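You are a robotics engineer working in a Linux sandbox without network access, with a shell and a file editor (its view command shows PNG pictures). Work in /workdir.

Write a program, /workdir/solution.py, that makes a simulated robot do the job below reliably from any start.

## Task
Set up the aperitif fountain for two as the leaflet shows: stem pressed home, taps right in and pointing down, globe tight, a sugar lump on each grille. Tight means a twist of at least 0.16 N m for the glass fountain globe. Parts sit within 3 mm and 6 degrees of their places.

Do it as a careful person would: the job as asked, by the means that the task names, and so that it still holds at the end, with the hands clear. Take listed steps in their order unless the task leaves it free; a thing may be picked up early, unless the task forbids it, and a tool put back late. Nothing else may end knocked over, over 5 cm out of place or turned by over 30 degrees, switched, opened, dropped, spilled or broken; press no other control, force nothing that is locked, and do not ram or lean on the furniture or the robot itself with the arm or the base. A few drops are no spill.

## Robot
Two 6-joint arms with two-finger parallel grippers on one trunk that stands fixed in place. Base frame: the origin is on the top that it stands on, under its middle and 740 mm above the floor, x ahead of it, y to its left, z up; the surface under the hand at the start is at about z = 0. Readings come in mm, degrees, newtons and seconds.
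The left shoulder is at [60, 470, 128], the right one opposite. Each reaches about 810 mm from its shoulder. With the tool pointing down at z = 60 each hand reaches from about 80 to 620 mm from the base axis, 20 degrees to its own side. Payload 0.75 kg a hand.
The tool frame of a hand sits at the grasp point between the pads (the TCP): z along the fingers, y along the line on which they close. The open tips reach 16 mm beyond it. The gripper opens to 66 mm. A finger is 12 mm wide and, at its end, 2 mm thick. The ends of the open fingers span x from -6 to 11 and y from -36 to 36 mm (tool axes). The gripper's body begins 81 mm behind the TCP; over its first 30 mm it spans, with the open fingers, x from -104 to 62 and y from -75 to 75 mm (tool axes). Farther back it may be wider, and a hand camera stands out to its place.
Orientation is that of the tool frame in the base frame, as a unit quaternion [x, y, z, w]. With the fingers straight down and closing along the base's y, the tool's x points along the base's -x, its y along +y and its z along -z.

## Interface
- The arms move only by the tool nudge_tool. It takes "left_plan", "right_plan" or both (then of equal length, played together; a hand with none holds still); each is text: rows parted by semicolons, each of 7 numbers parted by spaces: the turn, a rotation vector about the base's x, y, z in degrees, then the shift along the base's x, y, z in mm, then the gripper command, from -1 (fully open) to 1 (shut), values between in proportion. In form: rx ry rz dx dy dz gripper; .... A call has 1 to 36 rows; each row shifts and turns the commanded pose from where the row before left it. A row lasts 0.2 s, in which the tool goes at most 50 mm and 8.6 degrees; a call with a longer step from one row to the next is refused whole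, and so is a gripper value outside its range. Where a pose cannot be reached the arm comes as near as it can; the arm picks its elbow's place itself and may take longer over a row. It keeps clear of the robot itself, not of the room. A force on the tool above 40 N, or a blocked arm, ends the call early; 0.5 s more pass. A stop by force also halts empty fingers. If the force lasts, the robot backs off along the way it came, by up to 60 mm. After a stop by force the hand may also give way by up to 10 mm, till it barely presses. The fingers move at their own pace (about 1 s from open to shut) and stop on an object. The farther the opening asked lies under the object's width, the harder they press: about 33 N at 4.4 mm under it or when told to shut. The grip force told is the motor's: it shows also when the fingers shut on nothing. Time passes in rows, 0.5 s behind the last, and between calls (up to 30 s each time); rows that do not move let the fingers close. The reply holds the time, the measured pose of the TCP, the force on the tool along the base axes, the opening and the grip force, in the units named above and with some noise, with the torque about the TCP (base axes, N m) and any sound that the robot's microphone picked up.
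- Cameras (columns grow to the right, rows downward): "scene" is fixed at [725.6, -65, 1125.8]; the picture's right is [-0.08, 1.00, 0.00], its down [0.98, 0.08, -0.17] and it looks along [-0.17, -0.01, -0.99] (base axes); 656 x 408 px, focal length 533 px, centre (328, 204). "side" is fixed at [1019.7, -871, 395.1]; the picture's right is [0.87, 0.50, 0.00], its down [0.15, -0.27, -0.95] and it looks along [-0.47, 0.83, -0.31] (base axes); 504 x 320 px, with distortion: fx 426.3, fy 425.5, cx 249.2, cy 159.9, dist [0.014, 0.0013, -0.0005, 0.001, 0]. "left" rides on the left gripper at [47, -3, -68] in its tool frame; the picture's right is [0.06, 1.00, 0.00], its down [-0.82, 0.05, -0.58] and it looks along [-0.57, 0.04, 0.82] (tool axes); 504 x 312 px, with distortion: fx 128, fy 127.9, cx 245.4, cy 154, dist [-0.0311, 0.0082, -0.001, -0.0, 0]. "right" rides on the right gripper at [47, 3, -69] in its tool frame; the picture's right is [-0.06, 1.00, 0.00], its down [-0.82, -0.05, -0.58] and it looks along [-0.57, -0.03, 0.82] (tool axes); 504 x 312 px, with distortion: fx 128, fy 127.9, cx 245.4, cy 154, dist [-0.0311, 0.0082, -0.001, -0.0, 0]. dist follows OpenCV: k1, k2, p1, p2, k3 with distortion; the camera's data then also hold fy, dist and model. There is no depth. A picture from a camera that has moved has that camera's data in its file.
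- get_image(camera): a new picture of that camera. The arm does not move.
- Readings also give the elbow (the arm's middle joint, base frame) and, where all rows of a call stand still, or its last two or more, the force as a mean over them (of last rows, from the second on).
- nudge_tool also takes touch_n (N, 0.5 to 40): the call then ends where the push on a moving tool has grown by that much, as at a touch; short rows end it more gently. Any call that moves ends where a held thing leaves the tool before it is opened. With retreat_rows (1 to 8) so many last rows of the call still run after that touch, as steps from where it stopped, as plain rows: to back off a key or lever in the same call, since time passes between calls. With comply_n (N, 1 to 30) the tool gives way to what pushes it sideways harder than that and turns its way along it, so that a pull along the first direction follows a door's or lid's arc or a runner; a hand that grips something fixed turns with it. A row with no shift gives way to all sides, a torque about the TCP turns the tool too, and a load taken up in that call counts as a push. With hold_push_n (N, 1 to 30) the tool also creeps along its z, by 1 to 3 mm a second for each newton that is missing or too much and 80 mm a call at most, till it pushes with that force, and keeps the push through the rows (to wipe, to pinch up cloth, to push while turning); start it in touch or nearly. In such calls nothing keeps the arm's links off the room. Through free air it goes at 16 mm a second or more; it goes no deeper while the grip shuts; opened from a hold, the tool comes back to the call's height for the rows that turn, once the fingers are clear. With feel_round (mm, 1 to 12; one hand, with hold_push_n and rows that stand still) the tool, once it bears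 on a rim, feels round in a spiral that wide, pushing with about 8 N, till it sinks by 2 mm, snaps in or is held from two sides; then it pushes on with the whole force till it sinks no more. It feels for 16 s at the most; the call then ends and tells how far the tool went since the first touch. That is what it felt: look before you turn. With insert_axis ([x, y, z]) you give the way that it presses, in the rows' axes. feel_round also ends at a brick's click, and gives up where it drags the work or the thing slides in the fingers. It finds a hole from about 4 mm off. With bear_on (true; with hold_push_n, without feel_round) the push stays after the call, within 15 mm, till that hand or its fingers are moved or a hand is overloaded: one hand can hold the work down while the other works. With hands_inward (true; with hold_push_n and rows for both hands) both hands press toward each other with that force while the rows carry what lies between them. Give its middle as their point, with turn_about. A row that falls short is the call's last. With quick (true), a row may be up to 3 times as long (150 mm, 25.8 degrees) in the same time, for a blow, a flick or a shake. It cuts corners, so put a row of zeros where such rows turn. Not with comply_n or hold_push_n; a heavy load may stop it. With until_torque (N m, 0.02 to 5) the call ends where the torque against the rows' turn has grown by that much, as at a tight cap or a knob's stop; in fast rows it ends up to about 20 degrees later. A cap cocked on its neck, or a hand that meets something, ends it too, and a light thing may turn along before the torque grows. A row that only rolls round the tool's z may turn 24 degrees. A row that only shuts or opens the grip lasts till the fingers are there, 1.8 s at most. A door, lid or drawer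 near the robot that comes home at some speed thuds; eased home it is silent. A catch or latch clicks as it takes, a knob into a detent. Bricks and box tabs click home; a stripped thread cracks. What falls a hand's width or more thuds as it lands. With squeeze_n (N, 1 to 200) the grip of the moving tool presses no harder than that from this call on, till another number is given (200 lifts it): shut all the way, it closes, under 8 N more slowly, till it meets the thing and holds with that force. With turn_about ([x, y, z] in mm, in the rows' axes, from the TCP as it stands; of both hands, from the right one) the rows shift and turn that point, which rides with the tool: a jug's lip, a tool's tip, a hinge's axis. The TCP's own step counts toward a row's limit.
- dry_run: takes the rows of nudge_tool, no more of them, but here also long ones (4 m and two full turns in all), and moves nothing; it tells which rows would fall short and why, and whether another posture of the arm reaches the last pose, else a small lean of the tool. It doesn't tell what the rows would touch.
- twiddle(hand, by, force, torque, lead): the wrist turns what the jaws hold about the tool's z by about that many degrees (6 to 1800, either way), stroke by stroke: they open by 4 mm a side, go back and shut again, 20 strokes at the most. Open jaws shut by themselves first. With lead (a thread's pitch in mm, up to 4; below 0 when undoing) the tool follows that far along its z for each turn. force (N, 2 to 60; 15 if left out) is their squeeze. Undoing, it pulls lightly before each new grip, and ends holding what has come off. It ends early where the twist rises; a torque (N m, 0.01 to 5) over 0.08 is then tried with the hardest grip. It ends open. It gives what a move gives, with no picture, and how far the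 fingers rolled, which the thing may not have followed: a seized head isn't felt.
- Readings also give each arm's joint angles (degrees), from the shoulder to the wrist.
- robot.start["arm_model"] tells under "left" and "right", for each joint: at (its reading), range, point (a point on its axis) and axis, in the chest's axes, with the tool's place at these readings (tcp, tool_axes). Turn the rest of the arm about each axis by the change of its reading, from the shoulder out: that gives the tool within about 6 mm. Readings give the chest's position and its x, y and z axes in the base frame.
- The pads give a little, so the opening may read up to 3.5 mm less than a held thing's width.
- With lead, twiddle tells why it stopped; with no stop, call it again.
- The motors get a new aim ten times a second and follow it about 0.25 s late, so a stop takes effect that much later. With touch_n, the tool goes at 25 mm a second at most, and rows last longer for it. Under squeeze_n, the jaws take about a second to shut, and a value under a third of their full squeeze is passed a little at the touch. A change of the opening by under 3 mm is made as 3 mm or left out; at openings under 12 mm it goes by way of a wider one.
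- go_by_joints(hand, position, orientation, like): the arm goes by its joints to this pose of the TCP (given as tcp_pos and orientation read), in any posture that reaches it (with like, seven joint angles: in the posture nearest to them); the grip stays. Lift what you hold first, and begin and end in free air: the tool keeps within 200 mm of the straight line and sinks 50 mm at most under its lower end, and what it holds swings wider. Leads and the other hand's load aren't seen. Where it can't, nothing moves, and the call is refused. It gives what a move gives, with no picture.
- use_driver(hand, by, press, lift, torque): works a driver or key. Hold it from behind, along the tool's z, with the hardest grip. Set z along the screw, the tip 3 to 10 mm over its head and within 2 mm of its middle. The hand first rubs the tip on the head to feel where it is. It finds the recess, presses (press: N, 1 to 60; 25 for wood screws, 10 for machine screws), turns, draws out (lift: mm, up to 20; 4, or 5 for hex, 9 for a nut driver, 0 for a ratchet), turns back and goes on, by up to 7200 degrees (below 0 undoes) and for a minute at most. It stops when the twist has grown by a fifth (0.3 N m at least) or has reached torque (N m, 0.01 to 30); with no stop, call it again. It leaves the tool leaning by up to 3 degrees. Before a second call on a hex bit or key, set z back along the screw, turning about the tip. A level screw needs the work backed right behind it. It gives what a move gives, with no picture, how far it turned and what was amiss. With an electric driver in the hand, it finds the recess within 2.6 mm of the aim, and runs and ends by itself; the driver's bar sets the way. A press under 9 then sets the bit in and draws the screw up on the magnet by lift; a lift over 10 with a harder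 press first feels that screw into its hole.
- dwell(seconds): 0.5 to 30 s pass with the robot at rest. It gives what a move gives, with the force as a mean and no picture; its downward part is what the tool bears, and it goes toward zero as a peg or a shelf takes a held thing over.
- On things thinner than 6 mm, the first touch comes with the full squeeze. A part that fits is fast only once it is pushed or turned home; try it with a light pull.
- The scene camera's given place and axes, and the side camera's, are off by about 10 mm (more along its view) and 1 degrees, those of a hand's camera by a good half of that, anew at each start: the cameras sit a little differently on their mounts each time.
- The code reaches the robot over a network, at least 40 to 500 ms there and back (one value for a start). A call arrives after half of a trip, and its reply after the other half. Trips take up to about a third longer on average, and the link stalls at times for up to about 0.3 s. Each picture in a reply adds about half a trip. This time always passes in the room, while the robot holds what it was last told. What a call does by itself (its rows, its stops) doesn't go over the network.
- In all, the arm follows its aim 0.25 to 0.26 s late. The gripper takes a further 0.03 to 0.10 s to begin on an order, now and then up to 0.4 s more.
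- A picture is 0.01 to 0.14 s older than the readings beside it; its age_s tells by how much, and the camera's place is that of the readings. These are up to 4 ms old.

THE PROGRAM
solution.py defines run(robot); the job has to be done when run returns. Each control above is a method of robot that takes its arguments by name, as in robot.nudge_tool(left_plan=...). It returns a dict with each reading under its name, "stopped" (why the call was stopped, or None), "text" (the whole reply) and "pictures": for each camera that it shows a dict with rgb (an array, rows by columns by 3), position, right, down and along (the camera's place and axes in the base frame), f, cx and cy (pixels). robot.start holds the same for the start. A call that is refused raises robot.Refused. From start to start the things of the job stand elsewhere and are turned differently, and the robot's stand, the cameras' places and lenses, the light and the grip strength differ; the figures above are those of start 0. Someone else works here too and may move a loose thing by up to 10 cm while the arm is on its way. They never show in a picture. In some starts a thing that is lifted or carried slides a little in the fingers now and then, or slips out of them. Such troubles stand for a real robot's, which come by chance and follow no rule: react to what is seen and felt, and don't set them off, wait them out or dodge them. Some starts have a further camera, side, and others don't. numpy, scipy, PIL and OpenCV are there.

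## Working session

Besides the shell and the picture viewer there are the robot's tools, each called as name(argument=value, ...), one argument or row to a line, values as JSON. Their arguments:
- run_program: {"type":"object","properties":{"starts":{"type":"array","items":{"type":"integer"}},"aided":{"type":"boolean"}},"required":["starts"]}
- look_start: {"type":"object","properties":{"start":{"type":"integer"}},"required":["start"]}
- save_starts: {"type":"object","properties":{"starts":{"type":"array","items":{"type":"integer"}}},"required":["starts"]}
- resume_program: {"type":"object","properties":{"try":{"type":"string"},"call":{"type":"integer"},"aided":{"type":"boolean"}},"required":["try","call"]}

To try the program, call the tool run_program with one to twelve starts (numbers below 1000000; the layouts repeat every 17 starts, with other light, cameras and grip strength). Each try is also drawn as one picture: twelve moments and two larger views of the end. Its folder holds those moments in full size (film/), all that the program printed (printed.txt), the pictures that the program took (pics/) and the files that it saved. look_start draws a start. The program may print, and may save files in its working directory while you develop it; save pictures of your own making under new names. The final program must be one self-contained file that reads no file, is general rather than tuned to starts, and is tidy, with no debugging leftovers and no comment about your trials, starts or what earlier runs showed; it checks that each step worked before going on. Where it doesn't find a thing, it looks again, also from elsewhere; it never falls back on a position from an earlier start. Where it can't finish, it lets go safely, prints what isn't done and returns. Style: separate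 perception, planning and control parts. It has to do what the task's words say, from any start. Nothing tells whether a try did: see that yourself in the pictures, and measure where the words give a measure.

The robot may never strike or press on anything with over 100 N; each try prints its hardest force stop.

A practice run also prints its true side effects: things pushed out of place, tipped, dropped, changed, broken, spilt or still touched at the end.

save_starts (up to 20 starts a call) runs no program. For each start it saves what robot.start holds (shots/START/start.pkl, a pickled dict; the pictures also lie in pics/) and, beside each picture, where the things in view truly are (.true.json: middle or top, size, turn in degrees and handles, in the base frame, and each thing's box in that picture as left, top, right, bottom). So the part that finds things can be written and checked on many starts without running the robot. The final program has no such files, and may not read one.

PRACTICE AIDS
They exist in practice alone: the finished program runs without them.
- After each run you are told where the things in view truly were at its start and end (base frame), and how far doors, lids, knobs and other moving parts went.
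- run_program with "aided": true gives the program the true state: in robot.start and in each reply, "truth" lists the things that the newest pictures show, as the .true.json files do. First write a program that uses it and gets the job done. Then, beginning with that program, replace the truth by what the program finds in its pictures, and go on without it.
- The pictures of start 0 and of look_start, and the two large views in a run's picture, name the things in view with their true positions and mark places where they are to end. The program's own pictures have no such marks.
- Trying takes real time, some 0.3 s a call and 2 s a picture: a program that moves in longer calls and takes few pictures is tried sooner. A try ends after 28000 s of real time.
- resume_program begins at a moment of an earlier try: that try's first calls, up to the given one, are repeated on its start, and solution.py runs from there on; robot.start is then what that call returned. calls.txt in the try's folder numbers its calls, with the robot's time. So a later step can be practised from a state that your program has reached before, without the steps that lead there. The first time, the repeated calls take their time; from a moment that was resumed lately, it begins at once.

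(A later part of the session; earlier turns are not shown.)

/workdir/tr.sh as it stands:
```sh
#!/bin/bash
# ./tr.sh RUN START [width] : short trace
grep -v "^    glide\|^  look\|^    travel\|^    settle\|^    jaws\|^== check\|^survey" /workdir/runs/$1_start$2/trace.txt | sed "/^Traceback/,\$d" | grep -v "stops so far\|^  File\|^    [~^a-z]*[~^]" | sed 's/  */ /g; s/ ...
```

run_program(
  starts=[137,138,139,140,141,142,143,144,145,146,147,148],
  aided=true,
)

```text
start 137: the program ran to its end; ended at 2488 s after 991 calls; force stops 0; side effects: none; picture: runs/044_start137/film.png
truly, at the start (base frame, mm): marble fountain plinth middle [471.0, -81.0, 19.0], turned -163.0 degrees; aperitif glass middle [643.0, -234.0, 49.0], turned 56.0 degrees; sugar grille middle [654.0, -476.0, 16.0], turned 126.0 degrees; sugar lump middle [573.0, -494.0, 14.0], turned 40.0 degrees; brass fountain tap middle [545.0, -421.0, 18.0], turned -175.0 degrees; black tap key middle [409.0, -442.0, 23.0], turned -176.0 degrees; aperitif glass middle [662.0, 139.0, 46.0], turned -93.0 degrees; sugar grille middle [595.0, 298.0, 16.0], turned 170.0 degrees; sugar lump middle [633.0, 357.0, 14.0], turned -133.0 degrees; brass fountain tap middle [524.0, 248.0, 18.0], turned 93.0 degrees; black tap key middle [587.0, 366.0, 23.0], turned -85.0 degrees; fountain stem middle [402.0, 153.0, 20.0], turned -179.0 degrees; glass fountain globe middle [468.0, -272.0, 60.0], turned 168.0 degrees; aperitif fountain leaflet middle [184.0, -23.0, 133.0], turned 96.0 degrees; board with fountain globe middle [526.0, -360.0, 15.0], turned 91.0 degrees; board with fountain stem middle [524.0, 253.0, 15.0], turned 82.0 degrees
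truly, at the end (base frame, mm): marble fountain plinth middle [456.0, -62.0, 19.0], turned 153.0 degrees; aperitif glass middle [518.0, -94.0, 61.0], turned 150.0 degrees; sugar grille middle [518.0, -94.0, 103.0], turned 173.0 degrees; sugar lump middle [518.0, -93.0, 110.0], turned 154.0 degrees; brass fountain tap middle [493.0, -81.0, 159.0], turned -27.0 degrees; black tap key middle [519.0, -94.0, 176.0], turned -29.0 degrees; aperitif glass middle [394.0, -31.0, 61.0], turned -162.0 degrees; sugar grille middle [393.0, -30.0, 103.0], turned 179.0 degrees; sugar lump middle [392.0, -30.0, 110.0], turned 153.0 degrees; brass fountain tap middle [418.0, -44.0, 159.0], turned 154.0 degrees; black tap key middle [393.0, -31.0, 176.0], turned -27.0 degrees; fountain stem middle [456.0, -62.0, 104.0], turned -25.0 degrees; glass fountain globe middle [455.0, -64.0, 228.0], turned -109.0 degrees; striped t-shirt middle [326.0, -626.0, 31.0], its own corners (two of the hem, then the upper outer ends) [[292.0, -598.0, 2.0], [350.0, -609.0, 1.0], [412.0, -594.0, 1.0], [278.0, -663.0, 1.0]], the middle of its top edge [391.0, -645.0, 19.0], 20% lying open; board with fountain globe middle [526.0, -360.0, 15.0], turned 91.0 degrees; board with fountain stem middle [524.0, 253.0, 15.0], turned 82.0 degrees
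The fountain is set up.

start 138: the program ran to its end; ended at 1931 s after 973 calls; force stops 0; side effects: none; picture: runs/044_start138/film.png
truly, at the start (base frame, mm): marble fountain plinth middle [533.0, -24.0, 19.0], turned -144.0 degrees; aperitif glass middle [542.0, -211.0, 49.0], turned 144.0 degrees; sugar grille middle [641.0, -307.0, 16.0], turned -99.0 degrees; sugar lump middle [580.0, -426.0, 14.0], turned 151.0 degrees; brass fountain tap middle [558.0, -352.0, 18.0], turned 135.0 degrees; black tap key middle [493.0, -433.0, 23.0], turned -171.0 degrees; aperitif glass middle [604.0, 467.0, 46.0], turned -137.0 degrees; sugar grille middle [605.0, 276.0, 16.0], turned 3.0 degrees; sugar lump middle [607.0, 390.0, 14.0], turned 90.0 degrees; brass fountain tap middle [462.0, 368.0, 18.0], turned -58.0 degrees; black tap key middle [660.0, 359.0, 15.0], turned 16.0 degrees; fountain stem middle [361.0, 328.0, 19.0], turned -93.0 degrees; glass fountain globe middle [412.0, -268.0, 60.0], turned 82.0 degrees; aperitif fountain leaflet middle [167.0, -105.0, 133.0], turned 88.0 degrees; board with fountain stem middle [512.0, 305.0, 15.0], turned 90.0 degrees; board with fountain globe middle [537.0, -311.0, 15.0], turned 90.0 degrees
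truly, at the end (base frame, mm): marble fountain plinth middle [474.0, -25.0, 19.0], turned -100.0 degrees; aperitif glass middle [463.0, -93.0, 61.0], turned 164.0 degrees; sugar grille middle [463.0, -93.0, 103.0], turned -61.0 degrees; sugar lump middle [463.0, -93.0, 110.0], turned -100.0 degrees; brass fountain tap middle [467.0, -66.0, 159.0], turned -100.0 degrees; black tap key middle [462.0, -94.0, 176.0], turned -99.0 degrees; aperitif glass middle [486.0, 44.0, 61.0], turned -159.0 degrees; sugar grille middle [486.0, 43.0, 103.0], turned -98.0 degrees; sugar lump middle [485.0, 44.0, 110.0], turned 80.0 degrees; brass fountain tap middle [481.0, 17.0, 159.0], turned 80.0 degrees; black tap key middle [487.0, 45.0, 176.0], turned 77.0 degrees; fountain stem middle [474.0, -25.0, 104.0], turned 80.0 degrees; glass fountain globe middle [473.0, -24.0, 228.0], turned 167.0 degrees; striped t-shirt middle [326.0, -576.0, 31.0], its own corners (two of the hem, then the upper outer ends) [[292.0, -548.0, 2.0], [350.0, -559.0, 1.0], [412.0, -544.0, 1.0], [278.0, -613.0, 1.0]], the middle of its top edge [391.0, -595.0, 19.0], 20% lying open; board with fountain stem middle [512.0, 305.0, 15.0], turned 90.0 degrees; board with fountain globe middle [537.0, -311.0, 15.0], turned 90.0 degrees
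Trouble: the fingers did not get hold of the sugar lump as planned.
The fountain is set up.

start 139: the program ran to its end; ended at 2363 s after 1001 calls; force stops 0; side effects: none; picture: runs/044_start139/film.png
truly, at the start (base frame, mm): marble fountain plinth middle [447.0, 36.0, 19.0], turned -12.0 degrees; aperitif glass middle [512.0, -185.0, 49.0], turned 60.0 degrees; sugar grille middle [639.0, -171.0, 16.0], turned 79.0 degrees; sugar lump middle [595.0, -369.0, 14.0], turned 131.0 degrees; brass fountain tap middle [537.0, -297.0, 28.0], turned -90.0 degrees; black tap key middle [516.0, -478.0, 8.0], turned -10.0 degrees; aperitif glass middle [493.0, 183.0, 49.0], turned 4.0 degrees; sugar grille middle [618.0, 289.0, 16.0], turned 176.0 degrees; sugar lump middle [589.0, 454.0, 11.0], turned 140.0 degrees; brass fountain tap middle [484.0, 411.0, 18.0], turned -60.0 degrees; black tap key middle [577.0, 334.0, 16.0], turned 103.0 degrees; fountain stem middle [404.0, 315.0, 20.0], turned 100.0 degrees; glass fountain globe middle [391.0, -180.0, 60.0], turned 124.0 degrees; striped t-shirt middle [326.0, -576.0, 31.0], its own corners (two of the hem, then the upper outer ends) [[292.0, -548.0, 2.0], [350.0, -559.0, 1.0], [412.0, -544.0, 1.0], [278.0, -613.0, 1.0]], the middle of its top edge [390.0, -595.0, 19.0], 20% lying open; aperitif fountain leaflet middle [193.0, -32.0, 133.0], turned 91.0 degrees; board with fountain stem middle [514.0, 305.0, 15.0], turned 87.0 degrees
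truly, at the end (base frame, mm): marble fountain plinth middle [426.0, 60.0, 19.0], turned 16.0 degrees; aperitif glass middle [358.0, 41.0, 61.0], turned 13.0 degrees; sugar grille middle [357.0, 41.0, 103.0], turned 49.0 degrees; sugar lump middle [358.0, 41.0, 110.0], turned -163.0 degrees; brass fountain tap middle [385.0, 49.0, 159.0], turned -166.0 degrees; black tap key middle [357.0, 42.0, 176.0], turned -166.0 degrees; aperitif glass middle [492.0, 79.0, 61.0], turned 21.0 degrees; sugar grille middle [492.0, 79.0, 103.0], turned 133.0 degrees; sugar lump middle [493.0, 78.0, 110.0], turned 15.0 degrees; brass fountain tap middle [466.0, 72.0, 159.0], turned 17.0 degrees; black tap key middle [494.0, 80.0, 176.0], turned 19.0 degrees; fountain stem middle [426.0, 60.0, 104.0], turned 16.0 degrees; glass fountain globe middle [425.0, 61.0, 228.0], turned 127.0 degrees; striped t-shirt middle [326.0, -576.0, 31.0], its own corners (two of the hem, then the upper outer ends) [[292.0, -548.0, 2.0], [350.0, -559.0, 1.0], [412.0, -544.0, 1.0], [278.0, -613.0, 1.0]], the middle of its top edge [390.0, -595.0, 19.0], 20% lying open; board with fountain globe middle [512.0, -305.0, 15.0], turned 90.0 degrees; board with fountain stem middle [514.0, 305.0, 15.0], turned 87.0 degrees
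The fountain is set up.

start 140: the program ran to its end; ended at 2608 s after 1122 calls; force stops 0; side effects: none; picture: runs/044_start140/film.png
truly, at the start (base frame, mm): marble fountain plinth middle [491.0, -7.0, 19.0], turned 20.0 degrees; aperitif glass middle [517.0, -180.0, 49.0], turned -59.0 degrees; sugar grille middle [625.0, -291.0, 16.0], turned 61.0 degrees; sugar lump middle [642.0, -359.0, 14.0], turned 40.0 degrees; brass fountain tap middle [508.0, -281.0, 18.0], turned -109.0 degrees; black tap key middle [383.0, -359.0, 23.0], turned -83.0 degrees; aperitif glass middle [545.0, 195.0, 49.0], turned -131.0 degrees; sugar grille middle [657.0, 278.0, 16.0], turned 90.0 degrees; sugar lump middle [635.0, 421.0, 14.0], turned -34.0 degrees; brass fountain tap middle [510.0, 326.0, 24.0], turned 168.0 degrees; black tap key middle [472.0, 402.0, 23.0], turned 79.0 degrees; fountain stem middle [411.0, 326.0, 19.0], turned -109.0 degrees; glass fountain globe middle [272.0, -266.0, 46.0], turned -100.0 degrees; aperitif fountain leaflet middle [165.0, 37.0, 133.0], turned 90.0 degrees; board with fountain globe middle [513.0, -293.0, 15.0], turned 88.0 degrees; board with fountain stem middle [524.0, 300.0, 15.0], turned 89.0 degrees
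truly, at the end (base frame, mm): marble fountain plinth middle [471.0, 11.0, 19.0], turned 48.0 degrees; aperitif glass middle [425.0, -40.0, 61.0], turned 34.0 degrees; sugar grille middle [425.0, -40.0, 103.0], turned 81.0 degrees; sugar lump middle [426.0, -41.0, 110.0], turned 48.0 degrees; brass fountain tap middle [443.0, -21.0, 159.0], turned -132.0 degrees; black tap key middle [425.0, -42.0, 176.0], turned 49.0 degrees; aperitif glass middle [518.0, 63.0, 61.0], turned 127.0 degrees; sugar grille middle [518.0, 64.0, 103.0], turned 71.0 degrees; sugar lump middle [517.0, 64.0, 110.0], turned -132.0 degrees; brass fountain tap middle [499.0, 43.0, 159.0], turned 49.0 degrees; black tap key middle [518.0, 64.0, 176.0], turned 48.0 degrees; fountain stem middle [471.0, 11.0, 104.0], turned 49.0 degrees; glass fountain globe middle [470.0, 11.0, 228.0], turned -172.0 degrees; striped t-shirt middle [326.0, -576.0, 31.0], its own corners (two of the hem, then the upper outer ends) [[292.0, -548.0, 2.0], [350.0, -559.0, 1.0], [412.0, -544.0, 1.0], [278.0, -613.0, 1.0]], the middle of its top edge [391.0, -595.0, 19.0], 20% lying open; board with fountain stem middle [524.0, 300.0, 15.0], turned 89.0 degrees; board with fountain globe middle [512.0, -288.0, 15.0], turned 89.0 degrees
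Trouble: a globe is nowhere to be seen.
Trouble: the right hand finds no way.
Trouble: the right hand finds no way.
The fountain is set up.

start 141: the program ran to its end; ended at 2418 s after 1136 calls; force stops 0; side effects: none; picture: runs/044_start141/film.png
truly, at the start (base frame, mm): marble fountain plinth middle [534.0, 84.0, 19.0], turned 16.0 degrees; aperitif glass middle [356.0, -52.0, 45.0], turned 99.0 degrees; sugar grille middle [643.0, -242.0, 16.0], turned 15.0 degrees; sugar lump middle [596.0, -333.0, 14.0], turned -88.0 degrees; brass fountain tap middle [486.0, -288.0, 18.0], turned -45.0 degrees; black tap key middle [483.0, -144.0, 23.0], turned -129.0 degrees; aperitif glass middle [610.0, 265.0, 49.0], turned -18.0 degrees; sugar grille middle [655.0, 358.0, 14.0], turned -77.0 degrees; sugar lump middle [586.0, 424.0, 14.0], turned -42.0 degrees; brass fountain tap middle [518.0, 377.0, 18.0], turned -112.0 degrees; black tap key middle [396.0, 252.0, 15.0], turned -7.0 degrees; fountain stem middle [374.0, 320.0, 19.0], turned -123.0 degrees; glass fountain globe middle [278.0, -172.0, 44.0], turned 52.0 degrees; board with fountain globe middle [514.0, -199.0, 15.0], turned 92.0 degrees; aperitif fountain leaflet middle [178.0, 139.0, 133.0], turned 89.0 degrees; striped t-shirt middle [326.0, -476.0, 31.0], its own corners (two of the hem, then the upper outer ends) [[292.0, -448.0, 2.0], [350.0, -459.0, 1.0], [412.0, -444.0, 1.0], [278.0, -513.0, 1.0]], the middle of its top edge [391.0, -495.0, 19.0], 20% lying open
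truly, at the end (base frame, mm): marble fountain plinth middle [418.0, 125.0, 19.0], turned 31.0 degrees; aperitif glass middle [358.0, 89.0, 61.0], turned 30.0 degrees; sugar grille middle [358.0, 89.0, 103.0], turned 38.0 degrees; sugar lump middle [359.0, 88.0, 110.0], turned -147.0 degrees; brass fountain tap middle [382.0, 104.0, 159.0], turned -150.0 degrees; black tap key middle [357.0, 89.0, 176.0], turned 28.0 degrees; aperitif glass middle [478.0, 161.0, 61.0], turned -61.0 degrees; sugar grille middle [478.0, 161.0, 103.0], turned 169.0 degrees; sugar lump middle [479.0, 161.0, 110.0], turned -148.0 degrees; brass fountain tap middle [454.0, 147.0, 159.0], turned 32.0 degrees; black tap key middle [478.0, 162.0, 176.0], turned 32.0 degrees; fountain stem middle [418.0, 125.0, 104.0], turned 31.0 degrees; glass fountain globe middle [420.0, 126.0, 228.0], turned 41.0 degrees; striped t-shirt middle [326.0, -476.0, 31.0], its own corners (two of the hem, then the upper outer ends) [[292.0, -448.0, 2.0], [350.0, -459.0, 1.0], [412.0, -444.0, 1.0], [278.0, -513.0, 1.0]], the middle of its top edge [391.0, -495.0, 19.0], 20% lying open; board with fountain stem middle [512.0, 405.0, 15.0], turned 90.0 degrees; aperitif fountain leaflet middle [178.0, 139.0, 133.0], turned 89.0 degrees
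The fountain is set up.

start 142: the program ran to its end; ended at 1961 s after 961 calls; force stops 0; side effects: none; picture: runs/044_start142/film.png
truly, at the start (base frame, mm): marble fountain plinth middle [546.0, 57.0, 19.0], turned 6.0 degrees; aperitif glass middle [599.0, -79.0, 49.0], turned 176.0 degrees; sugar grille middle [603.0, -251.0, 16.0], turned 53.0 degrees; sugar lump middle [608.0, -339.0, 14.0], turned 15.0 degrees; brass fountain tap middle [492.0, -205.0, 18.0], turned -44.0 degrees; black tap key middle [505.0, -285.0, 23.0], turned -143.0 degrees; aperitif glass middle [603.0, 259.0, 46.0], turned 69.0 degrees; sugar grille middle [621.0, 448.0, 16.0], turned -24.0 degrees; sugar lump middle [603.0, 528.0, 14.0], turned 116.0 degrees; brass fountain tap middle [503.0, 395.0, 18.0], turned 45.0 degrees; black tap key middle [441.0, 488.0, 23.0], turned -16.0 degrees; fountain stem middle [377.0, 409.0, 19.0], turned -129.0 degrees; glass fountain globe middle [315.0, -177.0, 44.0], turned 114.0 degrees; aperitif fountain leaflet middle [186.0, -1.0, 133.0], turned 89.0 degrees; board with fountain globe middle [512.0, -205.0, 15.0], turned 90.0 degrees; striped t-shirt middle [326.0, -476.0, 31.0], its own corners (two of the hem, then the upper outer ends) [[292.0, -448.0, 2.0], [350.0, -459.0, 1.0], [412.0, -444.0, 1.0], [278.0, -513.0, 1.0]], the middle of its top edge [391.0, -495.0, 19.0], 20% lying open
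truly, at the end (base frame, mm): marble fountain plinth middle [449.0, 81.0, 19.0], turned 23.0 degrees; aperitif glass middle [384.0, 54.0, 61.0], turned -141.0 degrees; sugar grille middle [384.0, 53.0, 103.0], turned 87.0 degrees; sugar lump middle [384.0, 53.0, 110.0], turned 23.0 degrees; brass fountain tap middle [410.0, 65.0, 159.0], turned -158.0 degrees; black tap key middle [383.0, 54.0, 176.0], turned -161.0 degrees; aperitif glass middle [513.0, 108.0, 61.0], turned 34.0 degrees; sugar grille middle [513.0, 108.0, 103.0], turned -43.0 degrees; sugar lump middle [513.0, 109.0, 110.0], turned 24.0 degrees; brass fountain tap middle [487.0, 98.0, 159.0], turned 24.0 degrees; black tap key middle [513.0, 110.0, 176.0], turned 21.0 degrees; fountain stem middle [449.0, 81.0, 104.0], turned 23.0 degrees; glass fountain globe middle [450.0, 82.0, 228.0], turned 35.0 degrees; striped t-shirt middle [326.0, -476.0, 31.0], its own corners (two of the hem, then the upper outer ends) [[292.0, -448.0, 2.0], [350.0, -459.0, 1.0], [412.0, -444.0, 1.0], [278.0, -513.0, 1.0]], the middle of its top edge [391.0, -495.0, 19.0], 20% lying open; board with fountain stem middle [510.0, 428.0, 15.0], turned 86.0 degrees; board with fountain globe middle [512.0, -205.0, 15.0], turned 90.0 degrees
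Trouble: a thing slipped out of the fingers.
Trouble: the grille slipped out of the fingers.
Trouble: the right hand cannot reach that far.
The fountain is set up.

start 143: the program ran to its end; ended at 2172 s after 908 calls; force stops 0; side effects: none; picture: runs/044_start143/film.png
truly, at the start (base frame, mm): marble fountain plinth middle [489.0, 93.0, 19.0], turned 166.0 degrees; aperitif glass middle [632.0, -49.0, 45.0], turned 103.0 degrees; sugar grille middle [582.0, -254.0, 16.0], turned -72.0 degrees; sugar lump middle [569.0, -330.0, 14.0], turned 57.0 degrees; brass fountain tap middle [495.0, -188.0, 18.0], turned 58.0 degrees; black tap key middle [488.0, -64.0, 23.0], turned 143.0 degrees; aperitif glass middle [539.0, 284.0, 49.0], turned -87.0 degrees; sugar grille middle [644.0, 374.0, 14.0], turned 132.0 degrees; sugar lump middle [623.0, 510.0, 14.0], turned 14.0 degrees; brass fountain tap middle [514.0, 450.0, 18.0], turned -174.0 degrees; black tap key middle [520.0, 350.0, 23.0], turned -20.0 degrees; fountain stem middle [437.0, 326.0, 23.0], turned 75.0 degrees; glass fountain globe middle [280.0, -157.0, 47.0], turned -109.0 degrees; aperitif fountain leaflet middle [192.0, 162.0, 133.0], turned 80.0 degrees; board with fountain globe middle [506.0, -204.0, 15.0], turned 86.0 degrees; board with fountain stem middle [504.0, 410.0, 15.0], turned 86.0 degrees
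truly, at the end (base frame, mm): marble fountain plinth middle [427.0, 95.0, 19.0], turned 107.0 degrees; aperitif glass middle [447.0, 29.0, 61.0], turned 131.0 degrees; sugar grille middle [447.0, 29.0, 103.0], turned -55.0 degrees; sugar lump middle [447.0, 28.0, 110.0], turned 107.0 degrees; brass fountain tap middle [439.0, 55.0, 159.0], turned -73.0 degrees; black tap key middle [447.0, 28.0, 176.0], turned 108.0 degrees; aperitif glass middle [407.0, 162.0, 61.0], turned -53.0 degrees; sugar grille middle [407.0, 161.0, 103.0], turned 54.0 degrees; sugar lump middle [406.0, 163.0, 110.0], turned -73.0 degrees; brass fountain tap middle [415.0, 136.0, 159.0], turned 106.0 degrees; black tap key middle [407.0, 163.0, 176.0], turned 108.0 degrees; fountain stem middle [427.0, 95.0, 104.0], turned 106.0 degrees; glass fountain globe middle [426.0, 94.0, 228.0], turned -127.0 degrees; striped t-shirt middle [326.0, -476.0, 31.0], its own corners (two of the hem, then the upper outer ends) [[292.0, -448.0, 2.0], [350.0, -459.0, 1.0], [412.0, -444.0, 1.0], [278.0, -513.0, 1.0]], the middle of its top edge [391.0, -495.0, 19.0], 20% lying open; board with fountain stem middle [504.0, 410.0, 15.0], turned 86.0 degrees; aperitif fountain leaflet middle [188.0, 164.0, 133.0], turned 81.0 degrees
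Trouble: the left arm met something on its way.
Trouble: the left arm met something on its way.
Trouble: the left arm met something on its way.
Trouble: the right hand cannot reach that far.
The fountain is set up.

start 144: the program ran to its end; ended at 3883 s after 1505 calls; force stops 0; side effects: none; picture: runs/044_start144/film.png
truly, at the start (base frame, mm): marble fountain plinth middle [538.0, 87.0, 19.0], turned 1.0 degrees; aperitif glass middle [635.0, -301.0, 49.0], turned 1.0 degrees; sugar grille middle [609.0, -212.0, 16.0], turned 86.0 degrees; sugar lump middle [562.0, -372.0, 9.0], turned -12.0 degrees; brass fountain tap middle [540.0, -199.0, 28.0], turned -94.0 degrees; black tap key middle [517.0, -274.0, 23.0], turned 72.0 degrees; aperitif glass middle [588.0, 304.0, 49.0], turned -179.0 degrees; sugar grille middle [633.0, 487.0, 15.0], turned 77.0 degrees; sugar lump middle [596.0, 564.0, 13.0], turned 142.0 degrees; brass fountain tap middle [500.0, 408.0, 18.0], turned 134.0 degrees; black tap key middle [569.0, 440.0, 23.0], turned 144.0 degrees; fountain stem middle [377.0, 389.0, 19.0], turned 112.0 degrees; glass fountain globe middle [415.0, -146.0, 60.0], turned -145.0 degrees; aperitif fountain leaflet middle [183.0, 102.0, 133.0], turned 86.0 degrees; board with fountain globe middle [514.0, -205.0, 15.0], turned 86.0 degrees; board with fountain stem middle [512.0, 390.0, 15.0], turned 104.0 degrees
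truly, at the end (base frame, mm): marble fountain plinth middle [600.0, 76.0, 19.0], turned 1.0 degrees; aperitif glass middle [532.0, -467.0, 41.0], turned 84.0 degrees; sugar grille middle [609.0, -212.0, 16.0], turned 86.0 degrees; sugar lump middle [562.0, -372.0, 9.0], turned -12.0 degrees; brass fountain tap middle [540.0, -199.0, 28.0], turned -94.0 degrees; black tap key middle [517.0, -274.0, 23.0], turned 72.0 degrees; aperitif glass middle [530.0, 74.0, 61.0], turned -168.0 degrees; sugar grille middle [633.0, 487.0, 15.0], turned 77.0 degrees; sugar lump middle [596.0, 564.0, 13.0], turned 142.0 degrees; brass fountain tap middle [500.0, 408.0, 18.0], turned 134.0 degrees; black tap key middle [569.0, 440.0, 23.0], turned 144.0 degrees; fountain stem middle [600.0, 76.0, 104.0], turned 1.0 degrees; glass fountain globe middle [415.0, -146.0, 60.0], turned -145.0 degrees; striped t-shirt middle [326.0, -476.0, 31.0], its own corners (two of the hem, then the upper outer ends) [[292.0, -448.0, 2.0], [350.0, -459.0, 1.0], [412.0, -444.0, 1.0], [278.0, -513.0, 1.0]], the middle of its top edge [391.0, -495.0, 19.0], 20% lying open; board with fountain stem middle [512.0, 390.0, 15.0], turned 104.0 degrees; board with fountain globe middle [514.0, -205.0, 15.0], turned 86.0 degrees
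Trouble: the plinth is not where it was.
Trouble: a thing slipped out of the fingers.
Not done: glass, grille, grille, sugar lump, sugar lump, tap, tap, key, key, globe.

start 145: the program ran to its end; ended at 2349 s after 1196 calls; force stops 0; side effects: none; picture: runs/044_start145/film.png
truly, at the start (base frame, mm): marble fountain plinth middle [479.0, -17.0, 19.0], turned -10.0 degrees; aperitif glass middle [496.0, -152.0, 49.0], turned 179.0 degrees; sugar grille middle [613.0, -261.0, 16.0], turned 171.0 degrees; sugar lump middle [629.0, -384.0, 14.0], turned 114.0 degrees; brass fountain tap middle [458.0, -356.0, 18.0], turned 50.0 degrees; black tap key middle [596.0, -462.0, 15.0], turned -41.0 degrees; aperitif glass middle [669.0, 196.0, 46.0], turned -110.0 degrees; sugar grille middle [610.0, 338.0, 16.0], turned -100.0 degrees; sugar lump middle [630.0, 415.0, 14.0], turned -138.0 degrees; brass fountain tap middle [530.0, 245.0, 18.0], turned -90.0 degrees; black tap key middle [491.0, 402.0, 23.0], turned -39.0 degrees; fountain stem middle [413.0, 217.0, 20.0], turned 124.0 degrees; glass fountain globe middle [343.0, -304.0, 52.0], turned 147.0 degrees; aperitif fountain leaflet middle [175.0, 90.0, 133.0], turned 88.0 degrees; board with fountain globe middle [506.0, -291.0, 15.0], turned 90.0 degrees; board with fountain stem middle [533.0, 321.0, 15.0], turned 82.0 degrees
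truly, at the end (base frame, mm): marble fountain plinth middle [440.0, -13.0, 19.0], turned -27.0 degrees; aperitif glass middle [502.0, -44.0, 61.0], turned -178.0 degrees; sugar grille middle [502.0, -44.0, 103.0], turned -170.0 degrees; sugar lump middle [503.0, -45.0, 110.0], turned 154.0 degrees; brass fountain tap middle [477.0, -32.0, 159.0], turned -27.0 degrees; black tap key middle [502.0, -45.0, 176.0], turned -27.0 degrees; aperitif glass middle [377.0, 19.0, 61.0], turned 176.0 degrees; sugar grille middle [376.0, 19.0, 103.0], turned -99.0 degrees; sugar lump middle [377.0, 18.0, 110.0], turned 154.0 degrees; brass fountain tap middle [402.0, 5.0, 159.0], turned 155.0 degrees; black tap key middle [376.0, 16.0, 176.0], turned -27.0 degrees; fountain stem middle [440.0, -13.0, 104.0], turned -26.0 degrees; glass fountain globe middle [438.0, -13.0, 228.0], turned 155.0 degrees; striped t-shirt middle [326.0, -576.0, 31.0], its own corners (two of the hem, then the upper outer ends) [[292.0, -548.0, 2.0], [350.0, -559.0, 1.0], [412.0, -544.0, 1.0], [278.0, -613.0, 1.0]], the middle of its top edge [391.0, -595.0, 19.0], 20% lying open; board with fountain globe middle [506.0, -291.0, 15.0], turned 90.0 degrees; board with fountain stem middle [533.0, 321.0, 15.0], turned 82.0 degrees
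Trouble: the sugar lump has turned in the fingers.
Trouble: a thing slipped out of the fingers.
Trouble: the tap does not go in.
The fountain is set up.

start 146: the program ran to its end; ended at 2298 s after 959 calls; force stops 0; side effects: none; picture: runs/044_start146/film.png
truly, at the start (base frame, mm): marble fountain plinth middle [546.0, -11.0, 19.0], turned -28.0 degrees; aperitif glass middle [636.0, -446.0, 49.0], turned 91.0 degrees; sugar grille middle [614.0, -316.0, 16.0], turned 90.0 degrees; sugar lump middle [601.0, -391.0, 14.0], turned -72.0 degrees; brass fountain tap middle [549.0, -196.0, 17.0], turned -69.0 degrees; black tap key middle [502.0, -430.0, 23.0], turned 7.0 degrees; aperitif glass middle [516.0, 440.0, 49.0], turned -124.0 degrees; sugar grille middle [652.0, 242.0, 15.0], turned -163.0 degrees; sugar lump middle [623.0, 393.0, 14.0], turned 50.0 degrees; brass fountain tap middle [498.0, 270.0, 18.0], turned -104.0 degrees; black tap key middle [619.0, 146.0, 15.0], turned 133.0 degrees; fountain stem middle [408.0, 212.0, 20.0], turned 74.0 degrees; glass fountain globe middle [390.0, -220.0, 60.0], turned 170.0 degrees; striped t-shirt middle [326.0, -576.0, 31.0], its own corners (two of the hem, then the upper outer ends) [[292.0, -548.0, 2.0], [350.0, -559.0, 1.0], [412.0, -544.0, 1.0], [278.0, -613.0, 1.0]], the middle of its top edge [390.0, -595.0, 19.0], 20% lying open
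truly, at the end (base frame, mm): marble fountain plinth middle [488.0, -29.0, 19.0], turned -74.0 degrees; aperitif glass middle [508.0, -95.0, 61.0], turned 126.0 degrees; sugar grille middle [508.0, -96.0, 103.0], turned 126.0 degrees; sugar lump middle [506.0, -96.0, 110.0], turned -75.0 degrees; brass fountain tap middle [500.0, -69.0, 159.0], turned -74.0 degrees; black tap key middle [508.0, -97.0, 176.0], turned 106.0 degrees; aperitif glass middle [469.0, 38.0, 61.0], turned -178.0 degrees; sugar grille middle [470.0, 39.0, 103.0], turned 71.0 degrees; sugar lump middle [468.0, 38.0, 110.0], turned -73.0 degrees; brass fountain tap middle [477.0, 12.0, 159.0], turned 106.0 degrees; black tap key middle [469.0, 39.0, 176.0], turned 105.0 degrees; fountain stem middle [488.0, -29.0, 104.0], turned 105.0 degrees; glass fountain globe middle [487.0, -28.0, 228.0], turned 173.0 degrees; striped t-shirt middle [326.0, -576.0, 31.0], its own corners (two of the hem, then the upper outer ends) [[292.0, -548.0, 2.0], [350.0, -559.0, 1.0], [412.0, -544.0, 1.0], [278.0, -613.0, 1.0]], the middle of its top edge [390.0, -595.0, 19.0], 20% lying open; board with fountain stem middle [512.0, 305.0, 15.0], turned 90.0 degrees; board with fountain globe middle [519.0, -316.0, 15.0], turned 90.0 degrees
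The fountain is set up.

start 147: the program ran to its end; ended at 1909 s after 937 calls; force stops 0; side effects: none; picture: runs/044_start147/film.png
truly, at the start (base frame, mm): marble fountain plinth middle [502.0, 6.0, 19.0], turned -158.0 degrees; aperitif glass middle [538.0, -162.0, 49.0], turned 147.0 degrees; sugar grille middle [641.0, -291.0, 16.0], turned 124.0 degrees; sugar lump middle [592.0, -372.0, 14.0], turned -178.0 degrees; brass fountain tap middle [551.0, -292.0, 28.0], turned -86.0 degrees; black tap key middle [543.0, -425.0, 23.0], turned -151.0 degrees; aperitif glass middle [704.0, 233.0, 23.0], turned 91.0 degrees; sugar grille middle [596.0, 380.0, 16.0], turned 147.0 degrees; sugar lump middle [534.0, 464.0, 14.0], turned -65.0 degrees; brass fountain tap middle [506.0, 268.0, 18.0], turned -114.0 degrees; black tap key middle [517.0, 351.0, 23.0], turned 160.0 degrees; fountain stem middle [392.0, 234.0, 20.0], turned 116.0 degrees; glass fountain globe middle [284.0, -273.0, 44.0], turned -59.0 degrees; aperitif fountain leaflet middle [180.0, 97.0, 133.0], turned 93.0 degrees; board with fountain globe middle [527.0, -302.0, 15.0], turned 94.0 degrees; board with fountain stem middle [485.0, 351.0, 15.0], turned 93.0 degrees
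truly, at the end (base frame, mm): marble fountain plinth middle [485.0, 24.0, 19.0], turned -113.0 degrees; aperitif glass middle [458.0, -40.0, 61.0], turned 169.0 degrees; sugar grille middle [458.0, -39.0, 103.0], turned 162.0 degrees; sugar lump middle [457.0, -42.0, 110.0], turned -113.0 degrees; brass fountain tap middle [468.0, -14.0, 159.0], turned -114.0 degrees; black tap key middle [457.0, -40.0, 176.0], turned -116.0 degrees; aperitif glass middle [513.0, 88.0, 61.0], turned 44.0 degrees; sugar grille middle [513.0, 88.0, 103.0], turned 130.0 degrees; sugar lump middle [514.0, 88.0, 110.0], turned -114.0 degrees; brass fountain tap middle [502.0, 63.0, 159.0], turned 67.0 degrees; black tap key middle [513.0, 89.0, 176.0], turned -110.0 degrees; fountain stem middle [485.0, 24.0, 104.0], turned 67.0 degrees; glass fountain globe middle [485.0, 26.0, 228.0], turned 116.0 degrees; striped t-shirt middle [326.0, -576.0, 31.0], its own corners (two of the hem, then the upper outer ends) [[292.0, -548.0, 2.0], [350.0, -559.0, 1.0], [412.0, -544.0, 1.0], [278.0, -613.0, 1.0]], the middle of its top edge [391.0, -595.0, 19.0], 20% lying open; board with fountain stem middle [486.0, 351.0, 15.0], turned 93.0 degrees; board with fountain globe middle [525.0, -302.0, 15.0], turned 94.0 degrees
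The fountain is set up.

start 148: the program ran to its end; ended at 2001 s after 973 calls; force stops 0; side effects: none; picture: runs/044_start148/film.png
truly, at the start (base frame, mm): marble fountain plinth middle [499.0, -32.0, 19.0], turned -175.0 degrees; aperitif glass middle [627.0, -194.0, 49.0], turned -14.0 degrees; sugar grille middle [623.0, -322.0, 16.0], turned 89.0 degrees; sugar lump middle [639.0, -411.0, 14.0], turned -80.0 degrees; brass fountain tap middle [517.0, -240.0, 18.0], turned -11.0 degrees; black tap key middle [458.0, -419.0, 23.0], turned 175.0 degrees; aperitif glass middle [465.0, 358.0, 49.0], turned -2.0 degrees; sugar grille middle [655.0, 286.0, 16.0], turned 174.0 degrees; sugar lump middle [626.0, 367.0, 14.0], turned 86.0 degrees; brass fountain tap middle [530.0, 172.0, 17.0], turned 63.0 degrees; black tap key middle [604.0, 455.0, 15.0], turned -119.0 degrees; fountain stem middle [409.0, 263.0, 20.0], turned 140.0 degrees; glass fountain globe middle [356.0, -319.0, 52.0], turned -6.0 degrees; aperitif fountain leaflet middle [177.0, 62.0, 133.0], turned 85.0 degrees; board with fountain globe middle [528.0, -321.0, 15.0], turned 89.0 degrees; board with fountain stem middle [526.0, 288.0, 15.0], turned 86.0 degrees
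truly, at the end (base frame, mm): marble fountain plinth middle [439.0, -52.0, 19.0], turned 155.0 degrees; aperitif glass middle [502.0, -81.0, 61.0], turned 79.0 degrees; sugar grille middle [502.0, -81.0, 103.0], turned 109.0 degrees; sugar lump middle [503.0, -80.0, 110.0], turned 155.0 degrees; brass fountain tap middle [477.0, -69.0, 159.0], turned -24.0 degrees; black tap key middle [503.0, -81.0, 176.0], turned -25.0 degrees; aperitif glass middle [375.0, -23.0, 61.0], turned -60.0 degrees; sugar grille middle [375.0, -23.0, 103.0], turned 122.0 degrees; sugar lump middle [375.0, -21.0, 110.0], turned 156.0 degrees; brass fountain tap middle [400.0, -35.0, 159.0], turned 156.0 degrees; black tap key middle [374.0, -24.0, 176.0], turned 155.0 degrees; fountain stem middle [439.0, -52.0, 104.0], turned -25.0 degrees; glass fountain globe middle [438.0, -51.0, 228.0], turned 126.0 degrees; striped t-shirt middle [326.0, -576.0, 31.0], its own corners (two of the hem, then the upper outer ends) [[292.0, -548.0, 2.0], [350.0, -559.0, 1.0], [412.0, -544.0, 1.0], [278.0, -613.0, 1.0]], the middle of its top edge [391.0, -595.0, 19.0], 20% lying open; board with fountain globe middle [528.0, -321.0, 15.0], turned 89.0 degrees; board with fountain stem middle [526.0, 288.0, 15.0], turned 86.0 degrees
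The fountain is set up.
```

```bash
cd /workdir; python3 endchk.py 044; ./tr.sh 044 144 190 | head -70
```

```text
044.137 st 0.0/2/0 gl 0.4/0/0 gl 0.9/0/0 gr 0.4/0/0 gr 0.7/0/0 lu 0.9/1/0 lu 1.6/0/0 ta 0.4/0/2 ta 1.2/1/2 ke 0.7/-2/2 ke 1.0/0/2 GB 2.2/0/0
044.138 st 0.0/0/0 gl 0.2/0/0 gl 1.5/0/0 gr 0.9/0/0 gr 1.5/0/0 lu 1.2/0/0 lu 1.5/0/0 ta 0.7/0/2 ta 0.5/0/2 ke 1.4/-3/2 ke 0.2/1/2 GB 1.4/0/0
044.139 st 0.0/0/0 gl 0.8/0/0 gl 1.3/0/0 gr 1.7/0/0 gr 1.3/0/0 lu 0.8/1/0 lu 1.3/-1/0 ta 0.9/-2/2 ta 0.6/1/2 ke 2.1/-2/2 ke 1.0/3/2 GB 1.4/0/0
044.140 st 0.0/1/0 gl 1.3/0/0 gl 0.2/0/0 gr 1.3/0/0 gr 1.0/0/0 lu 1.8/0/0 lu 1.3/0/0 ta 0.8/0/2 ta 0.8/1/2 ke 1.3/1/2 ke 1.0/0/2 GB 1.0/0/0
044.141 st 0.0/0/0 gl 0.1/0/0 gl 0.1/0/0 gr 0.1/0/0 gr 0.1/0/0 lu 1.4/2/0 lu 1.0/1/0 ta 0.6/-1/2 ta 0.4/1/2 ke 1.0/-3/2 ke 0.9/1/2 GB 2.2/0/0
044.142 st 0.0/0/0 gl 0.7/0/0 gl 0.6/0/0 gr 0.9/0/0 gr 0.6/0/0 lu 0.9/0/0 lu 0.8/1/0 ta 0.5/-1/2 ta 0.9/1/2 ke 1.6/-4/2 ke 1.7/-2/2 GB 1.4/0/0
044.143 st 0.0/-1/0 gl 1.1/0/0 gl 0.5/0/0 gr 1.1/0/0 gr 1.1/0/0 lu 0.5/0/0 lu 1.2/0/0 ta 0.3/0/2 ta 0.9/-1/2 ke 0.5/1/2 ke 1.2/1/2 GB 1.4/0/0
044.144 st 0.0/0/0 gl 0.8/0/0
044.145 st 0.0/1/0 gl 0.7/0/0 gl 0.9/0/0 gr 1.6/0/0 gr 0.9/0/0 lu 1.0/1/0 lu 0.7/1/0 ta 1.2/2/2 ta 0.4/0/2 ke 3.2/0/2! ke 0.4/0/2 GB 2.0/0/0
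044.146 st 0.0/-1/0 gl 0.4/0/0 gl 1.5/0/0 gr 1.5/0/0 gr 0.8/0/0 lu 0.8/1/0 lu 1.3/-1/0 ta 0.9/0/2 ta 0.6/0/2 ke 0.8/-1/2 ke 1.0/0/2 GB 1.4/0/0
044.147 st 0.0/0/0 gl 0.8/0/0 gl 0.6/0/0 gr 0.8/0/0 gr 1.5/0/0 lu 1.7/-1/0 lu 1.7/0/0 ta 0.7/0/2 ta 0.9/-1/2 ke 0.9/3/2 ke 0.8/-3/2 GB 2.0/0/0
044.148 st 0.0/0/0 gl 0.7/0/0 gl 0.8/0/0 gr 0.7/0/0 gr 0.8/0/0 lu 1.7/0/0 lu 1.5/1/0 ta 0.8/1/2 ta 1.2/1/2 ke 0.8/0/2 ke 2.2/0/2 GB 1.4/0/0
 slow plan_plinth 6s
drag left 0.43 [-100. -20. 30.]
!!!! Trouble: the plinth is not where it was.
 slow plan_plinth 9s
 fit 18 stem True 0.67 [377, 389, 19] 112 88 est [373.25 391.6 20.59] 111.71 87.45
 fit 18 tap True 0.57 [500, 408, 18] 134 15 est [496.13 410.45 18.76] 135.88 15.56
choose stem left cost 2.17 width 14.40 tilt 80.01 xup -0.98
lifted 28 stem [ 0.1 -0. -1. -0.5 -0. -0.5] 0.47 [377, 390, 62] 112 88 est [373.04 392.93 63.79] 112.18 88.85
 measured 34 [601, 73, 122] 0 2 est [599.62 78.84 124.37] 0.86 0.90
 measured 37 [600, 73, 124] 0 1 est [599.13 79.46 126.23] 0.16 0.46
 pressed 42 left 8.20 push 4.50 
 measured 46 [599, 72, 122] 0 1 est [598.87 78.96 124.23] 0.41 0.47
 pressed 50 left 8.30 push 4.50 
 measured 54 [599, 74, 125] 0 1 est [598.84 80.66 127.38] 0.75 0.05
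 pressed 60 left 8.60 push 4.50 
 measured 64 [599, 73, 124] 0 1 est [598.26 79.39 126.84] 0.19 0.66
 pressed 69 left 8.78 push 4.50 
 REFIT 74 stem [ 0.3 0. 0.5 0.9 -0.7 0.2]
 measured 74 [599, 73, 123] 0 1 est [598.29 77.71 125.39] -0.80 0.11
 pressed 80 left -0.60 push 0 
 # 88 ['heard: snap']
 pressed 88 left 14.16 push 20 snap
home 88 [ 1.35 0.52 0.16 0.24 -0.56 -0.17] True
inside 88 [ 1.35 0.52 0.16 0.24 -0.56 -0.17]
CONFIRM 93 stem True [-0. 0.1 0.2 0.1 -0. -1.1] [600, 76, 104] 1 0 plinth [600, 76, 19] 1.00
 fit 98 glass True 0.53 [588, 304, 49] -179 0 est [585.46 307.68 48.09] 2.90 0.67
 fit 103 glass True 0.34 [635, -301, 49] 1 0 est [ 634.73 -296.43 50.15] 1.86 0.40
 fit 103 grille True 0.98 [609, -212, 16] 86 0 est [ 609.21 -206.99 16.27] -9.20 2.60
 fit 103 lump True 0.81 [562, -372, 9] -12 90 est [ 562.83 -370.12 8.41] -9.11 86.44
 slow plan_detour 8s
 slow plan_detour 7s
 slow plan_pairing 17s
choose glass left cost 0 width 51.70 tilt 40.04 xup 0.64
lifted 113 glass [ 0.2 1.1 -0.8 0.3 0.5 0.1] 0.40 [587, 303, 93] -179 0 est [584.74 306.41 94.41] -12.33 0.08
 measured 119 [530, 74, 75] -168 1 est [528.23 77.51 75.7 ] 1.04 0.24
 measured 122 [531, 74, 71] -167 0 est [528.73 77.26 71.14] 1.32 0.64
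 pressed 126 left 0.06 push 1.50 
 pressed 128 left 6.05 push 1.50 
home 128 [ 0.5 -2.35 1.05 -0.62 -0.27 0.2 ] False
inside 128 [ 0.5 -2.35 1.05 -0.62 -0.27 0.2 ]
CONFIRM 133 glass True [-0.2 -0.5 0.2 0.5 -0.5 0. ] [530, 74, 61] -168 0 plinth [600, 76, 19] 1.00
 slow plan_detour 7s
 slow plan_pairing 7s
choose glass right cost 30 width 51.70 tilt 40 xup -0.64
lifted 142 glass [-0.4 -0.3 0.6 0.3 -1. 0. ] 0.50 [635, -300, 93] 1 0 est [ 635.08 -295.94 93.14] 1.88 1.10
 # 143 ['stopped in row 11 (right hand): the held thing left the tool; the commanded pose is now the measured one']
!!!! Trouble: a thing slipped out of the fingers.
 slow fit_lying 5s
 fit 153 glass False None [636, -435, 25] 40 88 est [ 560.87 -425.83 41.02] 0.16 0.01
 slow fit_lying 4s
 fit 157 glass False None [636, -435, 25] 40 88 est [ 520.23 -492.29 27.94] -3.87 85.84
 fit 164 glass True 0.53 [636, -435, 25] 40 88 est [ 636.53 -431.23 28.36] 149.72 88.54
 fit 164 lump True None [562, -372, 9] -12 90 est [ 562.14 -370.45 11.37] 167.01 88.32
 slow plan_detour 7s
 slow plan_pairing 7s
choose glass right cost 30.51 width 51.70 tilt 80 xup -0.98
lifted 174 glass [ 0.2 -0.6 -0.3 0.2 0.2 -0. ] 0.38 [637, -434, 67] 41 89 est [ 637.2 -428.49 69.59] -135.30 87.86
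 pressed 181 left 9.23 push 1.50 
put down 184 [528, -472, 63] 88 2 est [ 531.73 -468.42 44.23] -0.16 0.45
 fit 188 glass True 0.34 [529, -473, 41] 88 0 est [ 530.3 -471.96 41.04] 8.86 0.82
 slow plan_detour 8s
 slow plan_pairing 8s
choose glass right cost 30 width 51.70 tilt 40 xup -0.64
lifted 198 glass [-0.5 -0.4 -0.1 0.6 -0.3 0. ] 0.48 [529, -474, 86] 88 0 est [ 529.57 -471.24 86.51] -5.97 0.81
 pressed 206 left 6.86 push 1.50 
put down 209 [529, -471, 64] 94 0 est [ 531.63 -467.6 41.66] -0.15 0.33
 fit 213 glass True 0.37 [530, -470, 41] 94 0 est [ 530.9 -468.97 41.6 ] 2.80 1.13
 slow plan_detour 7s
 slow plan_pairing 8s
choose glass right cost 30 width 51.70 tilt 40 xup -0.64
```

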